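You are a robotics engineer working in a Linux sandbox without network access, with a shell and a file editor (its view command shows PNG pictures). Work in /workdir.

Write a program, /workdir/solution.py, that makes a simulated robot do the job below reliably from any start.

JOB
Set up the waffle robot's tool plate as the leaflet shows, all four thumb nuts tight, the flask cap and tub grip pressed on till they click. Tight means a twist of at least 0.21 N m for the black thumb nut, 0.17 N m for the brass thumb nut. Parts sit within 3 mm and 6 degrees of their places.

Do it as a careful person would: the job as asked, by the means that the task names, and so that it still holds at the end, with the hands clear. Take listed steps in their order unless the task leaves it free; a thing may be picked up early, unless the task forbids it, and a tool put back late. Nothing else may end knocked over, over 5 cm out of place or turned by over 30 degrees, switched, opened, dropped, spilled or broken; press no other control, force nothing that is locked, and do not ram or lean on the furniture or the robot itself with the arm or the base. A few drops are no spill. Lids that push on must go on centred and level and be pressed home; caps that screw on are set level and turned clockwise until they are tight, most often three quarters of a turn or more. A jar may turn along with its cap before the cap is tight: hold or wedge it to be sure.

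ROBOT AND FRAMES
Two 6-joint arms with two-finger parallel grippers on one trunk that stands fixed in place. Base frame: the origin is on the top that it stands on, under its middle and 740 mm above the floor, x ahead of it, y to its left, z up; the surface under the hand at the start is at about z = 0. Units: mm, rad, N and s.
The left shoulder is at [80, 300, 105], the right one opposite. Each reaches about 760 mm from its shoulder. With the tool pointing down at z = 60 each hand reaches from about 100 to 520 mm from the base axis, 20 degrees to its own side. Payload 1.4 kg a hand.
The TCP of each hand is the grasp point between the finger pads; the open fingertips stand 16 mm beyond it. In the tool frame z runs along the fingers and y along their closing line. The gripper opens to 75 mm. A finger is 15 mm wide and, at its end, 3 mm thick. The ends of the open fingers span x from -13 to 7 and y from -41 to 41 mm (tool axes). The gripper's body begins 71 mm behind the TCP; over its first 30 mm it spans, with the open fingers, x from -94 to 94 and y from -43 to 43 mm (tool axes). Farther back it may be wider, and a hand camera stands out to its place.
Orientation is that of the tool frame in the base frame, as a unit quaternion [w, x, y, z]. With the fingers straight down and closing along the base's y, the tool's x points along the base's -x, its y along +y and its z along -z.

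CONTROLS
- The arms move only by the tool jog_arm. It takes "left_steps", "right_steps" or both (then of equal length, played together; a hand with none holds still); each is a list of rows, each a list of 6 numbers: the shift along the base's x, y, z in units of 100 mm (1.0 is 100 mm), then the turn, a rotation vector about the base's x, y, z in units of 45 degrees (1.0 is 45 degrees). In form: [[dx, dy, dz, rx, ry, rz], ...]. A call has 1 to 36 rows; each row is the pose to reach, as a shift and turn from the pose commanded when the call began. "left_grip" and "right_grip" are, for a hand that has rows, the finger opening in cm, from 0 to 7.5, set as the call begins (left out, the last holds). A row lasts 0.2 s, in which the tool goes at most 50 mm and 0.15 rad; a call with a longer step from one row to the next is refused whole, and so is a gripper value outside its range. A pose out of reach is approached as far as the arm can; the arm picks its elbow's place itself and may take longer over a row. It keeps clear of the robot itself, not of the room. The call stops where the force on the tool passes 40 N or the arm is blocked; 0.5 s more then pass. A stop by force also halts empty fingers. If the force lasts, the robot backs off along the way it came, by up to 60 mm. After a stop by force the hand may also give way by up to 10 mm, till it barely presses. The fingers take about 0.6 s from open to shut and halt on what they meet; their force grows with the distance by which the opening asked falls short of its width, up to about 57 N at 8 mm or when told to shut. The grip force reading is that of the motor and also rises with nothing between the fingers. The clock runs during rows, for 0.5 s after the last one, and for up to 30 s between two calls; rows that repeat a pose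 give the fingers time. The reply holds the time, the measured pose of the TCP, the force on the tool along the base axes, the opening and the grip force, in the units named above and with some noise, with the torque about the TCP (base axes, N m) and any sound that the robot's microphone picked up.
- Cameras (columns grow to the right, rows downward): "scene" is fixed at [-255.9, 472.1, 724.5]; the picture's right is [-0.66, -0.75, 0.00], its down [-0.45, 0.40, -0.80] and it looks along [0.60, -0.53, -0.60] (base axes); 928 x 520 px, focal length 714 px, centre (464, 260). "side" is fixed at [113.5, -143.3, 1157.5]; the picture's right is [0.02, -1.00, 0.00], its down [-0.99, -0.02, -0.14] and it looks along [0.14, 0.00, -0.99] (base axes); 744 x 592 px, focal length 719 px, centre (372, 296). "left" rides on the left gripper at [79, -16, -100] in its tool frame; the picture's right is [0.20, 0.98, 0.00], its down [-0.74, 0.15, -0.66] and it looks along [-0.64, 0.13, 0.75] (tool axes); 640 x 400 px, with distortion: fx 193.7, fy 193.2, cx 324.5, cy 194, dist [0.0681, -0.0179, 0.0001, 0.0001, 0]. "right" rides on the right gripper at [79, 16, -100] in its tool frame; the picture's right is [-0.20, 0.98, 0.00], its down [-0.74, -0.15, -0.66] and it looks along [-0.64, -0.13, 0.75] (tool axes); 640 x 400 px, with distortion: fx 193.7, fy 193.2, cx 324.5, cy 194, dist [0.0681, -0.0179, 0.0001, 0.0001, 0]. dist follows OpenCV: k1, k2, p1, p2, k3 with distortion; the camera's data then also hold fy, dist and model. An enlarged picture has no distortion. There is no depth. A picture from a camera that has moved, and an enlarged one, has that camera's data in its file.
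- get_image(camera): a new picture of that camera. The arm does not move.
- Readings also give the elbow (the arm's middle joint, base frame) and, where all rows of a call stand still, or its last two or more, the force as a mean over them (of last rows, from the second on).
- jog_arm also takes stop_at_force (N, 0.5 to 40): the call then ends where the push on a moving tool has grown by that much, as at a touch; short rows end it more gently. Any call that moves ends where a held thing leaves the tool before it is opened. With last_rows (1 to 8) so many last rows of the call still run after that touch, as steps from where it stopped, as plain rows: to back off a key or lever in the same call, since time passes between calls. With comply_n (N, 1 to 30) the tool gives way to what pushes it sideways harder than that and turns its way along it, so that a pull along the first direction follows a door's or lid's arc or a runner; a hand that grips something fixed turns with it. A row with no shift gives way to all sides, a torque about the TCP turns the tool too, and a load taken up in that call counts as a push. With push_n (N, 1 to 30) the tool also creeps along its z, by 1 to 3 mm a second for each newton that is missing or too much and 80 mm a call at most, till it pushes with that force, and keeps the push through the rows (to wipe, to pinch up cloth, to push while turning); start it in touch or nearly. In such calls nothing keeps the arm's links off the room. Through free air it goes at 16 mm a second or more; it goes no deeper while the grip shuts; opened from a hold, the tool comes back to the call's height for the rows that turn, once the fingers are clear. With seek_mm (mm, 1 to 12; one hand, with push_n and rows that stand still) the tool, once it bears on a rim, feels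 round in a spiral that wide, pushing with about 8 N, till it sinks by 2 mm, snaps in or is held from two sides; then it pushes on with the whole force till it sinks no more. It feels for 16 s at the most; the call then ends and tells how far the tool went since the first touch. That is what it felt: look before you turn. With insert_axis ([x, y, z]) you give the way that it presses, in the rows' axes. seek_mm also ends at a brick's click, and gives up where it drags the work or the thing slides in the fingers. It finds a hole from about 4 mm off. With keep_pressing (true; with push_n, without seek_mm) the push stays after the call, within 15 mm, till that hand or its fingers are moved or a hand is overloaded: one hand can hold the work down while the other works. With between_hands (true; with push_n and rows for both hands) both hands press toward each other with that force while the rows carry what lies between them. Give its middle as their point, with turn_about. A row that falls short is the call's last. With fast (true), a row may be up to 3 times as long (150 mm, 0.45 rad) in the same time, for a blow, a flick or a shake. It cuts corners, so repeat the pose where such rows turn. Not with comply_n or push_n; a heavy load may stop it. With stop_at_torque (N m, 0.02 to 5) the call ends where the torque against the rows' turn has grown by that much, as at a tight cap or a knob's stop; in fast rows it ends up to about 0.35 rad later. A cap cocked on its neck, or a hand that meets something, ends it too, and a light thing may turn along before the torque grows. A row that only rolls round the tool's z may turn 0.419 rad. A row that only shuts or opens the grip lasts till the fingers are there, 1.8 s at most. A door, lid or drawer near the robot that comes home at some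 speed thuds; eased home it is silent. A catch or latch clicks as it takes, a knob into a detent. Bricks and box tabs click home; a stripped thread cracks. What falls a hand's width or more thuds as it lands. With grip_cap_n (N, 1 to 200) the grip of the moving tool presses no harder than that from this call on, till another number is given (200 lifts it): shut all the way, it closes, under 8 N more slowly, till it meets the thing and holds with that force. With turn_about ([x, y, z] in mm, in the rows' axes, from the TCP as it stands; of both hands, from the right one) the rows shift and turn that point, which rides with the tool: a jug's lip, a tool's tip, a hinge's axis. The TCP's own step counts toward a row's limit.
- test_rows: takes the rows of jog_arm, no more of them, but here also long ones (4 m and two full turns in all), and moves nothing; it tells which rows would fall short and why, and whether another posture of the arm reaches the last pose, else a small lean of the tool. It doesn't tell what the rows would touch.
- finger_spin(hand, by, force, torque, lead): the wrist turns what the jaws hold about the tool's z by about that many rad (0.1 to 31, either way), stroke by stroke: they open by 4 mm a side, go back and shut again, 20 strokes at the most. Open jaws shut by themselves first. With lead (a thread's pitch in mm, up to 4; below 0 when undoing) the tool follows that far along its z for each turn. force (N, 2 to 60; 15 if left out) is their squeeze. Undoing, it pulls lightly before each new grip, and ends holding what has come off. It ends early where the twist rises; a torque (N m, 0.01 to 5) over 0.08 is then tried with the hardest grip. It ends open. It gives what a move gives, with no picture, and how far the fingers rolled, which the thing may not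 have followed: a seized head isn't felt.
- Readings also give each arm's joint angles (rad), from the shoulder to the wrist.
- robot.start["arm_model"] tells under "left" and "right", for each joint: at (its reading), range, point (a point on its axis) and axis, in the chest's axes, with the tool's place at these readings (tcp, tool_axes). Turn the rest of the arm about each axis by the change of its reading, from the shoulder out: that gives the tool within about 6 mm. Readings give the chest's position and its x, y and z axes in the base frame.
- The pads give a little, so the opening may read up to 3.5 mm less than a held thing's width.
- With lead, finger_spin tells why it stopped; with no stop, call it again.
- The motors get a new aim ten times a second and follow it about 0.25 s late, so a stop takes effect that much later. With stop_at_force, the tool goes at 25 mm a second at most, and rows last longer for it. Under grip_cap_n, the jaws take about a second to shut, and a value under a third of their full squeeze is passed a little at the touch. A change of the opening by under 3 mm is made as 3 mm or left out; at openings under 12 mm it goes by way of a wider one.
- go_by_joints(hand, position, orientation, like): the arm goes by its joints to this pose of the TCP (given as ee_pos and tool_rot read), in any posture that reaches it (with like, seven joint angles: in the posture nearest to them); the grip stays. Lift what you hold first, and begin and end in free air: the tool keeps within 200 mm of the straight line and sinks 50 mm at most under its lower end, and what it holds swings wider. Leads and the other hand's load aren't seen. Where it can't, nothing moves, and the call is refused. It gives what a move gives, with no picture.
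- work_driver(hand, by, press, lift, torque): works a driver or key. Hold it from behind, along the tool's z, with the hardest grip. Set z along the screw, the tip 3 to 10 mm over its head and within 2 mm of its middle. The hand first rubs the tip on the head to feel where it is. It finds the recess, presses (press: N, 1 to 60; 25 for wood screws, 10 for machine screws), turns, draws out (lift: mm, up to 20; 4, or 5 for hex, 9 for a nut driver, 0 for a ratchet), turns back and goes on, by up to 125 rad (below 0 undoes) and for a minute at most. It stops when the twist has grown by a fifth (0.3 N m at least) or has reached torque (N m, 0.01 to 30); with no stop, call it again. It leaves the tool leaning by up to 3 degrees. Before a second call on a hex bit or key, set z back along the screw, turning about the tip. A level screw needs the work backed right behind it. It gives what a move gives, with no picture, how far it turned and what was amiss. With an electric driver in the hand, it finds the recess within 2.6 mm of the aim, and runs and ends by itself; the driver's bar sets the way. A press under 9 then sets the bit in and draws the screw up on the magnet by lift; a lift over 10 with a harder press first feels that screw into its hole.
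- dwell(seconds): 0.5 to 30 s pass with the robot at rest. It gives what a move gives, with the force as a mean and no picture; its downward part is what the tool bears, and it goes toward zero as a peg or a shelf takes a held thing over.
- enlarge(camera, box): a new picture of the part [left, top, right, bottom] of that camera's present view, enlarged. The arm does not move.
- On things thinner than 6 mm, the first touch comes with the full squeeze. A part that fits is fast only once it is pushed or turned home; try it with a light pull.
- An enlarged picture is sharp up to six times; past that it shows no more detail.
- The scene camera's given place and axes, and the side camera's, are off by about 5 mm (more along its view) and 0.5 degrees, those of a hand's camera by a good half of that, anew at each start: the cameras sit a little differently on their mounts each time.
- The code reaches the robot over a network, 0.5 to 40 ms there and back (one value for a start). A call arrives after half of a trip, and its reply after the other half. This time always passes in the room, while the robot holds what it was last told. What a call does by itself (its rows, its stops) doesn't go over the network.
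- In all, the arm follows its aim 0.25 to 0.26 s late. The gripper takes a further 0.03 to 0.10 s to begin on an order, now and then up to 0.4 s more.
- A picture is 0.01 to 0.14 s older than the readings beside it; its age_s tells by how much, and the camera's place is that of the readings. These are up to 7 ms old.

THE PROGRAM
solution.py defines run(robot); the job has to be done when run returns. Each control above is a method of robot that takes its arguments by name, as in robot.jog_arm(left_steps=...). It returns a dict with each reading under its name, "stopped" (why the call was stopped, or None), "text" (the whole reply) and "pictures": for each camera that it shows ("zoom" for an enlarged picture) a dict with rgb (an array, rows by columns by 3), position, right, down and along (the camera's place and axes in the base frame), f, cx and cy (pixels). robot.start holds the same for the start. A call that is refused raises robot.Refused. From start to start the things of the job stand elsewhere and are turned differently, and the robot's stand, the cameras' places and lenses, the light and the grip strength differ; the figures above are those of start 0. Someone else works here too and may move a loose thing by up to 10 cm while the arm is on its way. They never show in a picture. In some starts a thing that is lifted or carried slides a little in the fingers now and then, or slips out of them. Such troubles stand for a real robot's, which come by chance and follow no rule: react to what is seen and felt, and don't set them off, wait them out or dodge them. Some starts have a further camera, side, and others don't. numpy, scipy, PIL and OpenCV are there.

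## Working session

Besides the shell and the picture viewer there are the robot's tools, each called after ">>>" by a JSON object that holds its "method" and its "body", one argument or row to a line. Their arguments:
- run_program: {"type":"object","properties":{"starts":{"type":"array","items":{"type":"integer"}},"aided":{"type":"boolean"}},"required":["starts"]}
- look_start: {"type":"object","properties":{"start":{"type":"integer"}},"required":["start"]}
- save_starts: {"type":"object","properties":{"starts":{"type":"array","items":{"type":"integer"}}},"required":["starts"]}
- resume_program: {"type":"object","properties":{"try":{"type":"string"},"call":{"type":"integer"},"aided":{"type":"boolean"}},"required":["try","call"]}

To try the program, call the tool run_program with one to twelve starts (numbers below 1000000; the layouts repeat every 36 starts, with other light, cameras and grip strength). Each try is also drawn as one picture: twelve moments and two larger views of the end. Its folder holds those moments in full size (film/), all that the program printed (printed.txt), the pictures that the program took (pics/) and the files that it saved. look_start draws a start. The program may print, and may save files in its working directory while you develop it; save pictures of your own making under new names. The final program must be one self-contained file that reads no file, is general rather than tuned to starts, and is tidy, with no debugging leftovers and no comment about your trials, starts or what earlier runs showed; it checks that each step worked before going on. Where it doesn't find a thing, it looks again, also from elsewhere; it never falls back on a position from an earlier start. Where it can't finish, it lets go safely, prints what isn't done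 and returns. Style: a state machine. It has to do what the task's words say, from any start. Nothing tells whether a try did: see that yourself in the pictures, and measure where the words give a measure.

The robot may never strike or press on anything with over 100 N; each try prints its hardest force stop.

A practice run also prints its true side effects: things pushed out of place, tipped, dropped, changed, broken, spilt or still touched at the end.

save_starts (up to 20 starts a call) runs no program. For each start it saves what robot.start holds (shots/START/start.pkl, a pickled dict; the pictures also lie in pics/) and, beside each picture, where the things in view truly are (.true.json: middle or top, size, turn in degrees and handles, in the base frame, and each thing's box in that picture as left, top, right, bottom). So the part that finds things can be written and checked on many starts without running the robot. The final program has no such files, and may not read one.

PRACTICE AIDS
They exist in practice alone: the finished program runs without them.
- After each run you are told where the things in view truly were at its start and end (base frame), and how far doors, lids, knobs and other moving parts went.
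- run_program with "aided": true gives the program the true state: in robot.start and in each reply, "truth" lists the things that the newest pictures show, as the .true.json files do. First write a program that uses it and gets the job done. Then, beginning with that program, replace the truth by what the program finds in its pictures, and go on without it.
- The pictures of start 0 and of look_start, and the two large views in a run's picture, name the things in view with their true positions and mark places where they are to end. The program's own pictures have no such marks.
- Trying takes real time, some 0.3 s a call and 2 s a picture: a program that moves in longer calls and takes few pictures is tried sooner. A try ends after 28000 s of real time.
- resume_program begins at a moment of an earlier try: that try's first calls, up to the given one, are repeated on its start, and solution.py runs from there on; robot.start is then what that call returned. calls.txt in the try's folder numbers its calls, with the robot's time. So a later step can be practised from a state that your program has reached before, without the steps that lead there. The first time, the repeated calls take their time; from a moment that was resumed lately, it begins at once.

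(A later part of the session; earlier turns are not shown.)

```bash
cd /workdir; ls; ls dev tmp runs; wc -l dev/*.py; cat dev/kin.py
```

```text
dev
pics
runs
shots
solution.py
start0
tmp
dev:
__pycache__
arm0.py
cal0.py
fing0.py
fit0.py
fit1.py
hand0.py
kin.py
mod0.py
rect.py
vis.py

runs:
002_start0
003_start3
004_start0
005_start0
005_start14
006_start0

tmp:
a.png
b.png
fit0.pkl
fit1.pkl
h14.txt
hand_0.pkl
hand_14.pkl
k.py
l.py
leaf.png
leaf.py
m.py
mont.py
o_0_00.png
o_0_01.png
o_0_02.png
o_0_03.png
o_0_04.png
o_0_05.png
o_0_06.png
o_0_07.png
o_0_08.png
o_0_09.png
o_0_10.png
o_0_11.png
o_0_12.png
o_0_13.png
o_0_14.png
o_1_00.png
o_1_01.png
o_1_02.png
o_1_03.png
o_1_04.png
o_1_05.png
o_1_06.png
o_1_07.png
o_1_08.png
o_1_09.png
o_1_10.png
o_1_11.png
o_1_12.png
o_1_13.png
o_1_14.png
scene_0.png
scene_12.png
scene_16.png
scene_4.png
scene_8.png
side_0.png
side_12.png
side_16.png
side_4.png
side_8.png
t.py
   34 dev/arm0.py
   35 dev/cal0.py
   29 dev/fing0.py
   61 dev/fit0.py
   22 dev/fit1.py
   45 dev/hand0.py
   60 dev/kin.py
   68 dev/mod0.py
   26 dev/rect.py
  159 dev/vis.py
  539 total
import numpy as np
from scipy.spatial.transform import Rotation as Ro
def rot(v): return Ro.from_rotvec(v).as_matrix()
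def rvec(R): return Ro.from_matrix(R).as_rotvec()
def Rz(a): c,s=np.cos(a),np.sin(a); return np.array([[c,-s,0],[s,c,0],[0,0,1.]])
def Ry(a): c,s=np.cos(a),np.sin(a); return np.array([[c,0,s],[0,1,0],[-s,0,c]])
def Rx(a): c,s=np.cos(a),np.sin(a); return np.array([[1,0,0],[0,c,-s],[0,s,c]])
def T(R=np.eye(3),p=(0,0,0)):
    M=np.eye(4);M[:3,:3]=R;M[:3,3]=p;return M
def inv(M): return T(M[:3,:3].T,-M[:3,:3].T@M[:3,3])
DOWN=np.diag([-1.,1,-1])
SIDE={'left':1,'right':-1}
# canonical joints: yaw(+z), shoulder(+y), elbow(+y, 0 = forearm level), pitch(+y, 0 = tool down), swing(+x), roll(+z)
def canon(h,j):
    s=SIDE[h]
    return np.array([-s*j[0],j[1],j[3]-np.pi/2,j[4]-np.pi/2,s*(j[5]-np.pi/2),s*j[6]])
def frames(h,q):
    M=T(Rz(q[0]),(60,300*SIDE[h],105)); F=[M]
    for R,p in ((Ry(q[1]),(20,0,0)),(Ry(q[2]),(0,0,264)),(Ry(q[3]),(245,0,60)),(Rx(q[4]),(0,0,-74)),(Rz(q[5]),(0,0,0)),(DOWN,(-44,0,-166.3))):
        M=M@T(R,p);F.append(M)
    return F
def fk(h,q): return frames(h,q)[-1]
def limits(h):
    lo=np.array([-2.583 if h=='right' else -3.019,-1.536,0.035-np.pi/2,-1.536-np.pi/2,-1.536,-2.059])
    hi=np.array([3.019 if h=='right' else 2.583,2.059,3.054-np.pi/2,1.536-np.pi/2,1.536,2.059])
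    return lo,hi
def ik(h,M):
    R=M[:3,:3]; W=M[:3,3]+R@np.array([-44,0,-166.3])-(60,300*SIDE[h],105)
    q0=np.arctan2(W[1],W[0]); B=Rz(-q0)@R@DOWN
    q4=np.arcsin(-B[1,2]); ph=np.arctan2(B[0,2],B[2,2]); q5=np.arctan2(B[1,0],B[1,1])
    x=np.hypot(W[0],W[1])-20+74*np.sin(ph); z=W[2]+74*np.cos(ph)
    L2=np.hypot(245,60); d=np.hypot(x,z)
    c=(d*d-264**2-L2**2)/(2*264*L2)
    if abs(c)>1: return None
    e=np.arccos(c)
    q1=np.arctan2(x,z)-np.arctan2(L2*np.sin(e),264+L2*np.cos(e))
    q2=e-np.arctan2(245,60)
    return np.array([q0,q1,q2,ph-q1-q2,q4,q5])
def reach(h,M,m=0.0):
    q=ik(h,M)
    if q is None: return None
    lo,hi=limits(h)
    return q if (q>lo+m).all() and (q<hi-m).all() else None
def pose(r,h): return T(Ro.from_quat(r[h+'_tool_rot'],scalar_first=True).as_matrix(),r[h+'_ee_pos'])
def tool(p,yaw=0,tilt=0,side=0): return T(Rz(yaw)@Ry(-tilt)@Rx(side)@DOWN,p)
if __name__=='__main__':
    import pickle
    np.set_printoptions(precision=3,suppress=True,linewidth=200)
    for s in (0,17):
        d=pickle.load(open(f'shots/{s}/start.pkl','rb'))
        for h in SIDE:
            q=canon(h,d[h+'_joint angles']);print(q,fk(h,q)[:3,3],d[h+'_ee_pos'],rvec(fk(h,q)[:3,:3]@pose(d,h)[:3,:3].T),ik(h,fk(h,q))-q)
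    for h,j,p,qq in (('left',[-1.372,0.22,0.0,1.407,1.504,1.567,0.026],[118.3,578.4,167.9],[0.006,-0.643,0.765,0.001]),('right',[-1.587,0.337,0.0,1.265,1.527,1.567,-0.206],[46.6,-613.7,165.5],[0.005,0.637,0.771,-0.004])):
        M=fk(h,canon(h,j));print(M[:3,3],p,Ro.from_matrix(M[:3,:3]).as_quat(scalar_first=True),qq)
    for tilt in (-30,-15,0,10,20,30,45,60,90):
        out=[]
        for z in (15,40,70,100,130,160,200,250,300):
            rs=[r for r in range(0,800,5) if reach('right',tool((60+r,-300,z),0,np.radians(tilt)),0.03) is not None]
            out.append(f'{z}:{rs[0]}-{rs[-1]}' if rs else f'{z}:-')
        print(tilt,' '.join(out))
```

```bash
cd /workdir; cat dev/vis.py; cat dev/mod0.py
```

```text
import numpy as np, cv2
from kin import *
UP=np.array([0.,0,1])
def outline(x,y,w,l,r,step):
    """Points, tangents and outward normals round a rounded rectangle."""
    P,N=[],[]
    for k in range(4):
        a=k*np.pi/2; n=np.array([np.cos(a),np.sin(a)]); t=np.array([-n[1],n[0]])
        out,run=((w/2,l/2-r),(l/2,w/2-r))[k%2]
        if run>1e-3:
            m=max(2,int(round(2*run/step)))
            for s in (np.arange(m)+.5)/m*2-1: P.append(n*out+t*run*s);N.append(n)
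        m=int(round(r*np.pi/2/step)) if run>1e-3 else max(3,int(round(r*np.pi/2/step)))
        for b in a+(np.arange(m)+.5)/max(m,1)*np.pi/2:
            d=np.array([np.cos(b),np.sin(b)]);P.append(n*(out-r)+t*run+r*d);N.append(d)
    P=np.array(P)+(x,y);N=np.array(N)
    return P,N
class Shape:
    def __init__(s,step=2.0):
        s.step=step;s.E=[];s.S=[];s.solids=[];s.balls=[];s.fixed=None
    def ring(s,x,y,w,l,r,z,kind,keep=None,step=None,nom=None):
        P,N=outline(x,y,w,l,r,step or s.step)
        P=np.c_[P,np.full(len(P),z)];N=np.c_[N,np.zeros(len(N))];Tn=np.cross(UP,N)
        side,face,both={'top':(1,1,0),'foot':(1,-1,0),'rim':(-1,1,0),'floor':(-1,1,1),'clear':(0,0,0),'mark':(0,1,1)}[kind]
        A=N*side if side else N*0+UP*(1 if face else 0)
        E=np.c_[P,Tn,A,N*0+UP*face,np.full(len(P),both)]
        s.E.append(E if keep is None else E[keep(P[:,0],P[:,1])])
    def line(s,a,b,n1,n2,both=0):
        a=np.array(a,float);b=np.array(b,float);L=np.linalg.norm(b-a);m=max(2,int(round(L/s.step)))
        s.E.append(np.array([np.r_[a+(b-a)*(i+.5)/m,(b-a)/L,n1,n2,both] for i in range(m)]))
    def flank(s,x,y,r0,r1,z0,z1,quad=(0,0),axis=2):
        m=max(2,int(round((z1-z0)/s.step)))
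        for u in (np.arange(m)+.5)/m: s.S.append([x,y,z0+(z1-z0)*u,r0+(r1-r0)*u,(r1-r0)/(z1-z0),*quad,axis])
    def solid(s,x,y,w,l,z0,z1,r=0):
        H=[[0,0,1,z1],[0,0,-1,-z0]]
        for k in range(12):
            a=k*np.pi/6;c,d=np.cos(a),np.sin(a)
            H.append([c,d,0,c*x+d*y+abs(c)*(w/2-r)+abs(d)*(l/2-r)+r*(1 if k%3==0 and w>2*r else .97)])
        s.solids.append(H)
    def block(s,x,y,w,l,z0,z1,r=0.5,top=True,foot=True,keep=None,solid=True,corners=((1,1),(1,-1),(-1,1),(-1,-1))):
        if top: s.ring(x,y,w,l,r,z1,'top',keep)
        if foot: s.ring(x,y,w,l,r,z0,'foot',keep)
        for i,j in corners:
            if z1-z0>2.5: s.flank(x+i*(w/2-r),y+j*(l/2-r),r,r,z0,z1,(i,j))
        if solid: s.solid(x,y,w,l,z0,z1,r)
    def disc(s,x,y,d,z,kind): s.ring(x,y,d,d,d/2,z,kind)
    def rod(s,x,y,d,z0,z1,top=True,foot=True,solid=True):
        if top: s.disc(x,y,d,z1,'top')
        if foot: s.disc(x,y,d,z0,'foot')
        s.flank(x,y,d/2,d/2,z0,z1)
        if solid: s.solid(x,y,d,d,z0,z1,d/2)
    def tray(s,x,y,w,l,h,r,wall,floor):
        s.block(x,y,w,l,0,h,r,solid=False)
        s.ring(x,y,w-2*wall,l-2*wall,0.3,h,'rim');s.ring(x,y,w-2*wall,l-2*wall,0.3,floor,'floor')
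        s.solid(x,y,w,l,0,floor,r)
        for i in (1,-1):
            s.solid(x+i*(w-wall)/2,y,wall,l-2*r,0,h);s.solid(x,y+i*(l-wall)/2,w-2*r,wall,0,h)
    def done(s):
        s.E=np.vstack(s.E);s.S=np.array(s.S).reshape(-1,8);s.solids=np.array(s.solids,float).reshape(-1,14,4)
        s.mid=(s.E[:,:3].min(0)+s.E[:,:3].max(0))/2
        s.radius=np.linalg.norm(s.E[:,:3]-s.mid,axis=1).max()+3
        return s
    def edges(s,eye):
        """Edge points and tangents facing an eye given in the shape's own frame; with ids."""
        E=s.E;V=eye-E[:,:3];V/=np.linalg.norm(V,axis=1)[:,None]
        a=(V*E[:,6:9]).sum(1);b=(V*E[:,9:12]).sum(1)
        ok=np.where(E[:,12]>0,np.minimum(a,b)>0.08,(np.maximum(a,b)>0.05)|~E[:,6:12].any(1))
        P=[E[:,:3]];Tn=[E[:,3:6]];OK=[ok]
        if len(s.S):
            S=s.S;sw=S[:,7]==1
            e=np.where(sw[:,None],eye[[0,2,1]],eye);d=e-S[:,:3];D=np.hypot(d[:,0],d[:,1])
            c=(S[:,3]+S[:,4]*d[:,2])/np.maximum(D,1e-6);base=np.arctan2(d[:,1],d[:,0])
            for sg in (1,-1):
                an=base+sg*np.arccos(np.clip(c,-1,1));n=np.c_[np.cos(an),np.sin(an)]
                p=np.c_[S[:,:2]+n*S[:,3:4],S[:,2]];t=np.c_[n*S[:,4:5],np.ones(len(S))];t/=np.linalg.norm(t,axis=1)[:,None]
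                P.append(np.where(sw[:,None],p[:,[0,2,1]],p));Tn.append(np.where(sw[:,None],t[:,[0,2,1]],t))
                OK.append((abs(c)<.97)&(n[:,0]*S[:,5]>=0)&(n[:,1]*S[:,6]>=0))
        for z,r,lo,hi in s.balls:
            c=np.array([0,0,z]);d=eye-c;D=np.linalg.norm(d);d/=D
            u=np.cross(d,(.01,.02,1));u/=np.linalg.norm(u);v=np.cross(d,u)
            an=np.linspace(0,2*np.pi,64,endpoint=False)[:,None];n=u*np.cos(an)+v*np.sin(an)
            p=c+d*r*r/D+n*r*np.sqrt(1-(r/D)**2)
            P.append(p);Tn.append(np.cross(d,n));OK.append((p[:,2]>lo)&(p[:,2]<hi))
        return np.vstack(P),np.vstack(Tn),np.concatenate(OK)
    def hides(s,P,eye,shrink=0.3):
        """Which sight lines from the points to the eye (own frame) pass through the shape."""
        out=np.zeros(len(P),bool)
        if not len(s.solids): return out
        V=eye-P;t=np.clip(((s.mid-P)*V).sum(1)/(V*V).sum(1),0,1)
        k=np.nonzero(np.linalg.norm(P+V*t[:,None]-s.mid,axis=1)<s.radius)[0]
        if not len(k): return out
        H=s.solids.reshape(-1,4)
        num=H[:,3]-shrink-P[k]@H[:,:3].T;den=V[k]@H[:,:3].T
        den=np.where(abs(den)<1e-9,1e-9,den);t=num/den
        lo=np.where(den<0,t,0).reshape(len(k),-1,14).max(2);hi=np.where(den>0,t,1).reshape(len(k),-1,14).min(2)
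        out[k]=(lo<hi).any(1);return out
def apply(M,P): return P@M[:3,:3].T+M[:3,3]
class View:
    def __init__(s,pic):
        s.pose=T(np.array([pic['right'],pic['down'],pic['along']],float).T,pic['position'])
        u,_,vt=np.linalg.svd(s.pose[:3,:3]);s.pose[:3,:3]=u@vt
        s.f=pic['f'];s.c=np.array([pic['cx'],pic['cy']],float)-OFF;rgb=pic['rgb']
        if 'dist' in pic:
            K=np.array([[s.f,0,s.c[0]],[0,pic['fy'],s.c[1]],[0,0,1]]);K2=K.copy();K2[1,1]=s.f
            rgb=cv2.undistort(rgb,K,np.array(pic['dist']),None,K2)
        s.rgb=rgb;s.h,s.w=rgb.shape[:2];s.img=rgb.astype(np.float32);s.blur={};s.mask=None
    def soft(s,sig):
        if sig not in s.blur: s.blur[sig]=cv2.GaussianBlur(s.img,(0,0),sig)
        return s.blur[sig]
    @property
    def eye(s): return s.pose[:3,3]
    def project(s,P):
        C=(P-s.eye)@s.pose[:3,:3];z=np.maximum(C[...,2],1e-3)
        return C[...,:2]/z[...,None]*s.f+s.c,z
    def inside(s,uv,m=2):
        ok=(uv[...,0]>m)&(uv[...,1]>m)&(uv[...,0]<s.w-1-m)&(uv[...,1]<s.h-1-m)
        if s.mask is not None:
            k=np.clip(uv,0,[s.w-1,s.h-1]).astype(int);ok&=s.mask[k[...,1],k[...,0]]==0
        return ok
    def ray(s,uv): return np.concatenate([(np.asarray(uv,float)-s.c)/s.f,np.ones(np.shape(uv)[:-1]+(1,))],-1)@s.pose[:3,:3].T
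    def ground(s,uv,z):
        d=s.ray(uv);return s.eye+d*((z-s.eye[2])/d[...,2:3])
OFF=0.5
def visible(view,shape,M,others=()):
    eye=apply(inv(M),view.eye);P,Tn,ok=shape.edges(eye)
    W=apply(M,P);uv,z=view.project(W);ok&=view.inside(uv)&(z>20)
    k=np.nonzero(ok)[0]
    k=k[~shape.hides(P[k],eye)]
    for sh,O in others:
        if len(k):
            I=inv(O);k=k[~sh.hides(apply(I,W[k]),apply(I,view.eye),-0.3)]
    return W[k],Tn[k]@M[:3,:3].T,k
def normals(view,P,Tn):
    uv,z=view.project(P);t=view.project(P+Tn*.1)[0]-uv;L=np.linalg.norm(t,axis=1);t/=L[:,None]+1e-9
    n=np.c_[-t[:,1],t[:,0]];R=view.pose[:3,:3]
    g=(n@R[:,:2].T*view.f-((uv-view.c)*n).sum(1)[:,None]*R[:,2])/z[:,None]
    return uv,t,n,g,L*10*z/view.f
def sense(view,uv,t,n,reach):
    """Offset along the normal to the likeliest edge within reach (px), and its strength."""
    sig=0.7 if reach<5 else 1.2 if reach<12 else 2.0;img=view.soft(sig)
    st=0.5 if reach<5 else 1.0 if reach<12 else 2.0
    m=int(np.ceil(reach/st))+2;o=np.arange(-m,m+1)*st;prof=0
    for a in (-1.5,0,1.5):
        Q=(uv[:,None]+n[:,None]*o[None,:,None]+t[:,None]*a*sig).astype(np.float32)
        prof=prof+cv2.remap(img,Q[...,0],Q[...,1],cv2.INTER_LINEAR,borderMode=cv2.BORDER_REPLICATE)/3
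    G=np.linalg.norm(prof[:,2:]-prof[:,:-2],axis=2)/(2*st)*(sig+.6);o=o[1:-1]
    lum=prof[:,1:-1].mean(2)
    a,b,c=G[:,:-2],G[:,1:-1],G[:,2:];o=o[1:-1]
    S=b/(lum[:,1:-1]*.05+4.0);S=S*S/(S*S+1)
    val=np.where((b>=a)&(b>c),S*(b/(b.max(1,keepdims=True)+1e-6))**.3*np.exp(-.5*(o/(.6*reach))**2),0)
    j=val.argmax(1);i=np.arange(len(uv));a,b,c=a[i,j],b[i,j],c[i,j]
    return o[j]+st*np.clip(.5*(a-c)/np.minimum(a-2*b+c,-1e-6),-.5,.5),np.where(val[i,j]>0,S[i,j],0)
def twist(d,c): R=rot(d[3:]);return T(R,c-R@c+d[:3])
def draw(view,items,gamma=.75,sc=1):
    im=(255*(view.rgb/255.)**gamma).astype(np.uint8);im=cv2.resize(im,None,fx=sc,fy=sc,interpolation=cv2.INTER_CUBIC)
    for i,(sh,M) in enumerate(items):
        P,Tn,_=visible(view,sh,M,[o for j,o in enumerate(items) if j!=i])
        for u in view.project(P)[0]: cv2.circle(im,tuple(int(round(x*16)) for x in (u+.5)*sc-.5),12,(0,255,255),-1,cv2.LINE_AA,4)
    return im
from vis import *
D0=dict(
 plate=dict(w=350,l=200,h=12,r=7,sy=-78,py=-52,x1=-125,x2=-35,x3=50,sd=8,sh=34,ph=23,qx=130.2,qy=-55,qs=26,qh=26,qd=8,tx=130,ty=45,td=32,ti=23,th=64,sx=165,sxy=90),
 dock=dict(w=70,l=54,h=12,wall=4,floor=4,tl=55,tw=30,th=10,hy=-67,hs=26,hd=9),
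 holder=dict(w=58,l=58,h=36,bore=51,floor=4,tl=55,tw=30,th=10,hy=-69,hs=26,hd=9),
 cradle=dict(w=58,l=130,h=16,wall=3,floor=4,tl=55,tw=30,th=10,hy=-105,hs=26,hd=9),
 body=dict(w=60,l=44,h=16,floor=10,lip=13,px=19,pw=13,pl=37,sd=6,sh=45),
 skewer=dict(w=12,l=36,h=12,d=3),
 clamp=dict(w=60,l=36,h=16,hd=7,g=2),
 nut=dict(d=28,h=16,z=5,cd=19,hd=8.7),
 brass=dict(d=24,h=16,z=5,cd=18,hd=6.6),
 cap=dict(d=29,h=18,td=26),
 flask=dict(r=24.2,z=20,nd=21,h=92),
 tub=dict(bw=50,bl=24,bh=36,by=49,pw=12,ph=44,w=50,l=99,h=43,y=-12),
 pull=dict(w=50,l=36,h=32,cw=52.6,cl=38.6,c0=19.5,c1=25),
 brush=dict(d=30,h=72,z=48,cd=22,cz=38,bd=16,bt=12,bz=24),
 grip=dict(w=32,l=22,h=27,sw=12.5),
 stand=dict(w=46,h=52,hd=24))
def tab(s,d):
    y0=-d['l']/2
    s.block(0,y0-d['tl']/2+2,d['tw'],d['tl']+4,0,d['th'],4,keep=lambda x,y:y<y0-1,corners=((1,-1),(-1,-1)))
    for y in (d['hy'],d['hy']+d['hs']): s.disc(0,y,d['hd'],d['th'],'rim')
def pin(s,x,y,d,z0,z1,ch=1.5):
    s.rod(x,y,d,z0,z1-ch,top=False);s.disc(x,y,d-2*ch,z1,'top');s.solid(x,y,d-2*ch,d-2*ch,z0,z1,d/2-ch)
def make(n,d=None):
    d=d or D0[n];s=Shape(5 if n=='plate' else 2.5 if n in('cradle','tub') else 2)
    if n=='plate':
        h=d['h'];s.block(0,0,d['w'],d['l'],0,h,d['r']);s.step=2
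        for x in (d['x1'],d['x2'],d['x3']): pin(s,x,d['sy'],d['sd'],h,d['sh']);pin(s,x,d['py'],d['sd'],h,d['ph'])
        for i in (1,-1):
            pin(s,d['qx']+i*d['qs']/2,d['qy'],d['qd'],h,d['qh'])
            for j in (1,-1): s.disc(i*d['sx'],j*d['sxy'],4.2,h,'mark')
        s.rod(d['tx'],d['ty'],d['td'],h,d['th']);s.disc(d['tx'],d['ty'],d['ti'],d['th']-1.5,'clear')
        s.solids.pop();s.solid(d['tx'],d['ty'],d['td'],d['td'],h,d['th']-1.5,d['td']/2)
    if n in('dock','cradle'): s.tray(0,0,d['w'],d['l'],d['h'],4,d['wall'],d['floor']);tab(s,d)
    if n=='holder': s.block(0,0,d['w'],d['l'],0,d['h'],4);s.disc(0,0,d['bore'],d['h'],'rim');tab(s,d)
    if n=='body':
        w,l,h=d['w'],d['l'],d['h'];a=d['px']-d['pw']/2;b=d['px']+d['pw']/2
        s.block(0,0,w,l,0,d['floor'],2,top=False);s.block(0,0,2*a,l,d['floor'],h,.3,foot=False,corners=())
        for i in (1,-1):
            s.block(i*(b+w/2)/2,0,w/2-b,l,d['floor'],h,.3,foot=False,corners=((i,1),(i,-1)))
            for j in (1,-1): s.block(i*d['px'],j*(l+d['pl'])/4,d['pw']+2,(l-d['pl'])/2,d['floor'],d['lip'],.1,foot=False,corners=(),keep=lambda x,y:abs(abs(x)-d['px'])<d['pw']/2)
        pin(s,0,0,d['sd'],h,d['sh'],1)
    if n=='skewer':
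        s.block(0,0,d['w'],d['l'],0,d['h'],.5);s.step=3;s.flank(0,d['h']/2,d['d']/2,d['d']/2,d['l']/2,92,axis=1)
    if n=='clamp': s.block(0,0,d['w'],d['l'],0,d['h'],2.5,keep=None);s.E[1]=s.E[1][abs(abs(s.E[1][:,0])-19)>7];s.disc(0,0,d['hd'],d['h'],'rim')
    if n in('nut','brass'): s.rod(0,0,d['d'],d['z'],d['h']);s.rod(0,0,d['cd'],0,d['z'],top=False);s.disc(0,0,d['hd'],d['h'],'rim')
    if n=='cap': s.rod(0,0,d['d'],0,d['h']-.5)
    if n=='flask': s.balls.append((d['z'],d['r'],4,d['z']+d['r']-3));s.flank(0,0,d['nd']/2,d['nd']/2,d['z']+d['r']+2,d['h']);s.disc(0,0,d['nd'],d['h'],'clear')
    if n=='tub':
        s.block(0,d['by'],d['bw'],d['bl'],0,d['bh'],2);s.block(0,d['by'],d['pw'],d['pw'],d['bh'],d['ph'],2)
        s.ring(0,d['y'],d['w'],d['l'],5,d['h'],'clear');s.block(0,d['y'],d['w'],d['l'],0,d['h'],5,top=False,solid=False)
    if n=='pull':
        s.block(0,0,d['w'],d['l'],d['c1'],d['h']-.5,4,foot=False);s.block(0,0,d['w'],d['l'],0,d['c0'],4,top=False)
        s.block(0,0,d['cw'],d['cl'],d['c0'],d['c1'],5)
    if n=='brush':
        s.rod(0,0,d['d'],d['z'],d['h']-.5);s.rod(0,0,d['cd'],d['cz'],d['z'],top=False);s.flank(0,0,d['bd']/2,d['bt']/2,0,d['bz']);s.disc(0,0,d['bd'],0,'foot')
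    if n=='grip':
        s.block(0,0,d['w'],d['l'],0,d['h'],2);a=d['sw']/2
        for p,q in (((a,a),(a,-a)),((a,-a),(-a,-a)),((-a,-a),(-a,a)),((-a,a),(a,a))): s.line((*p,0),(*q,0),-UP,-UP)
    if n=='stand': s.block(0,0,d['w'],d['w'],0,d['h'],4);s.disc(0,0,d['hd'],d['h'],'rim')
    return s.done()
NAMES={'fork dock':('dock',27.5),'flask holder':('holder',27.5),'tub cradle':('cradle',27.5),'fork body':('body',0),'fork skewer':('skewer',-44),'fork clamp':('clamp',0),'small flask':('flask',0),'small batter tub':('tub',0),'corded pull block':('pull',0),'oil brush':('brush',0),'black thumb nut':('nut',0),'brass thumb nut':('brass',0),'flask cap':('cap',0)}
def truth_poses(things):
    out=[]
    for t in things:
        n,dy=NAMES[t['name']];out.append([n,T(Rz(np.radians(t['yaw'])),(*t['centre'][:2],0))@T(p=(0,dy,0))])
    return out
```

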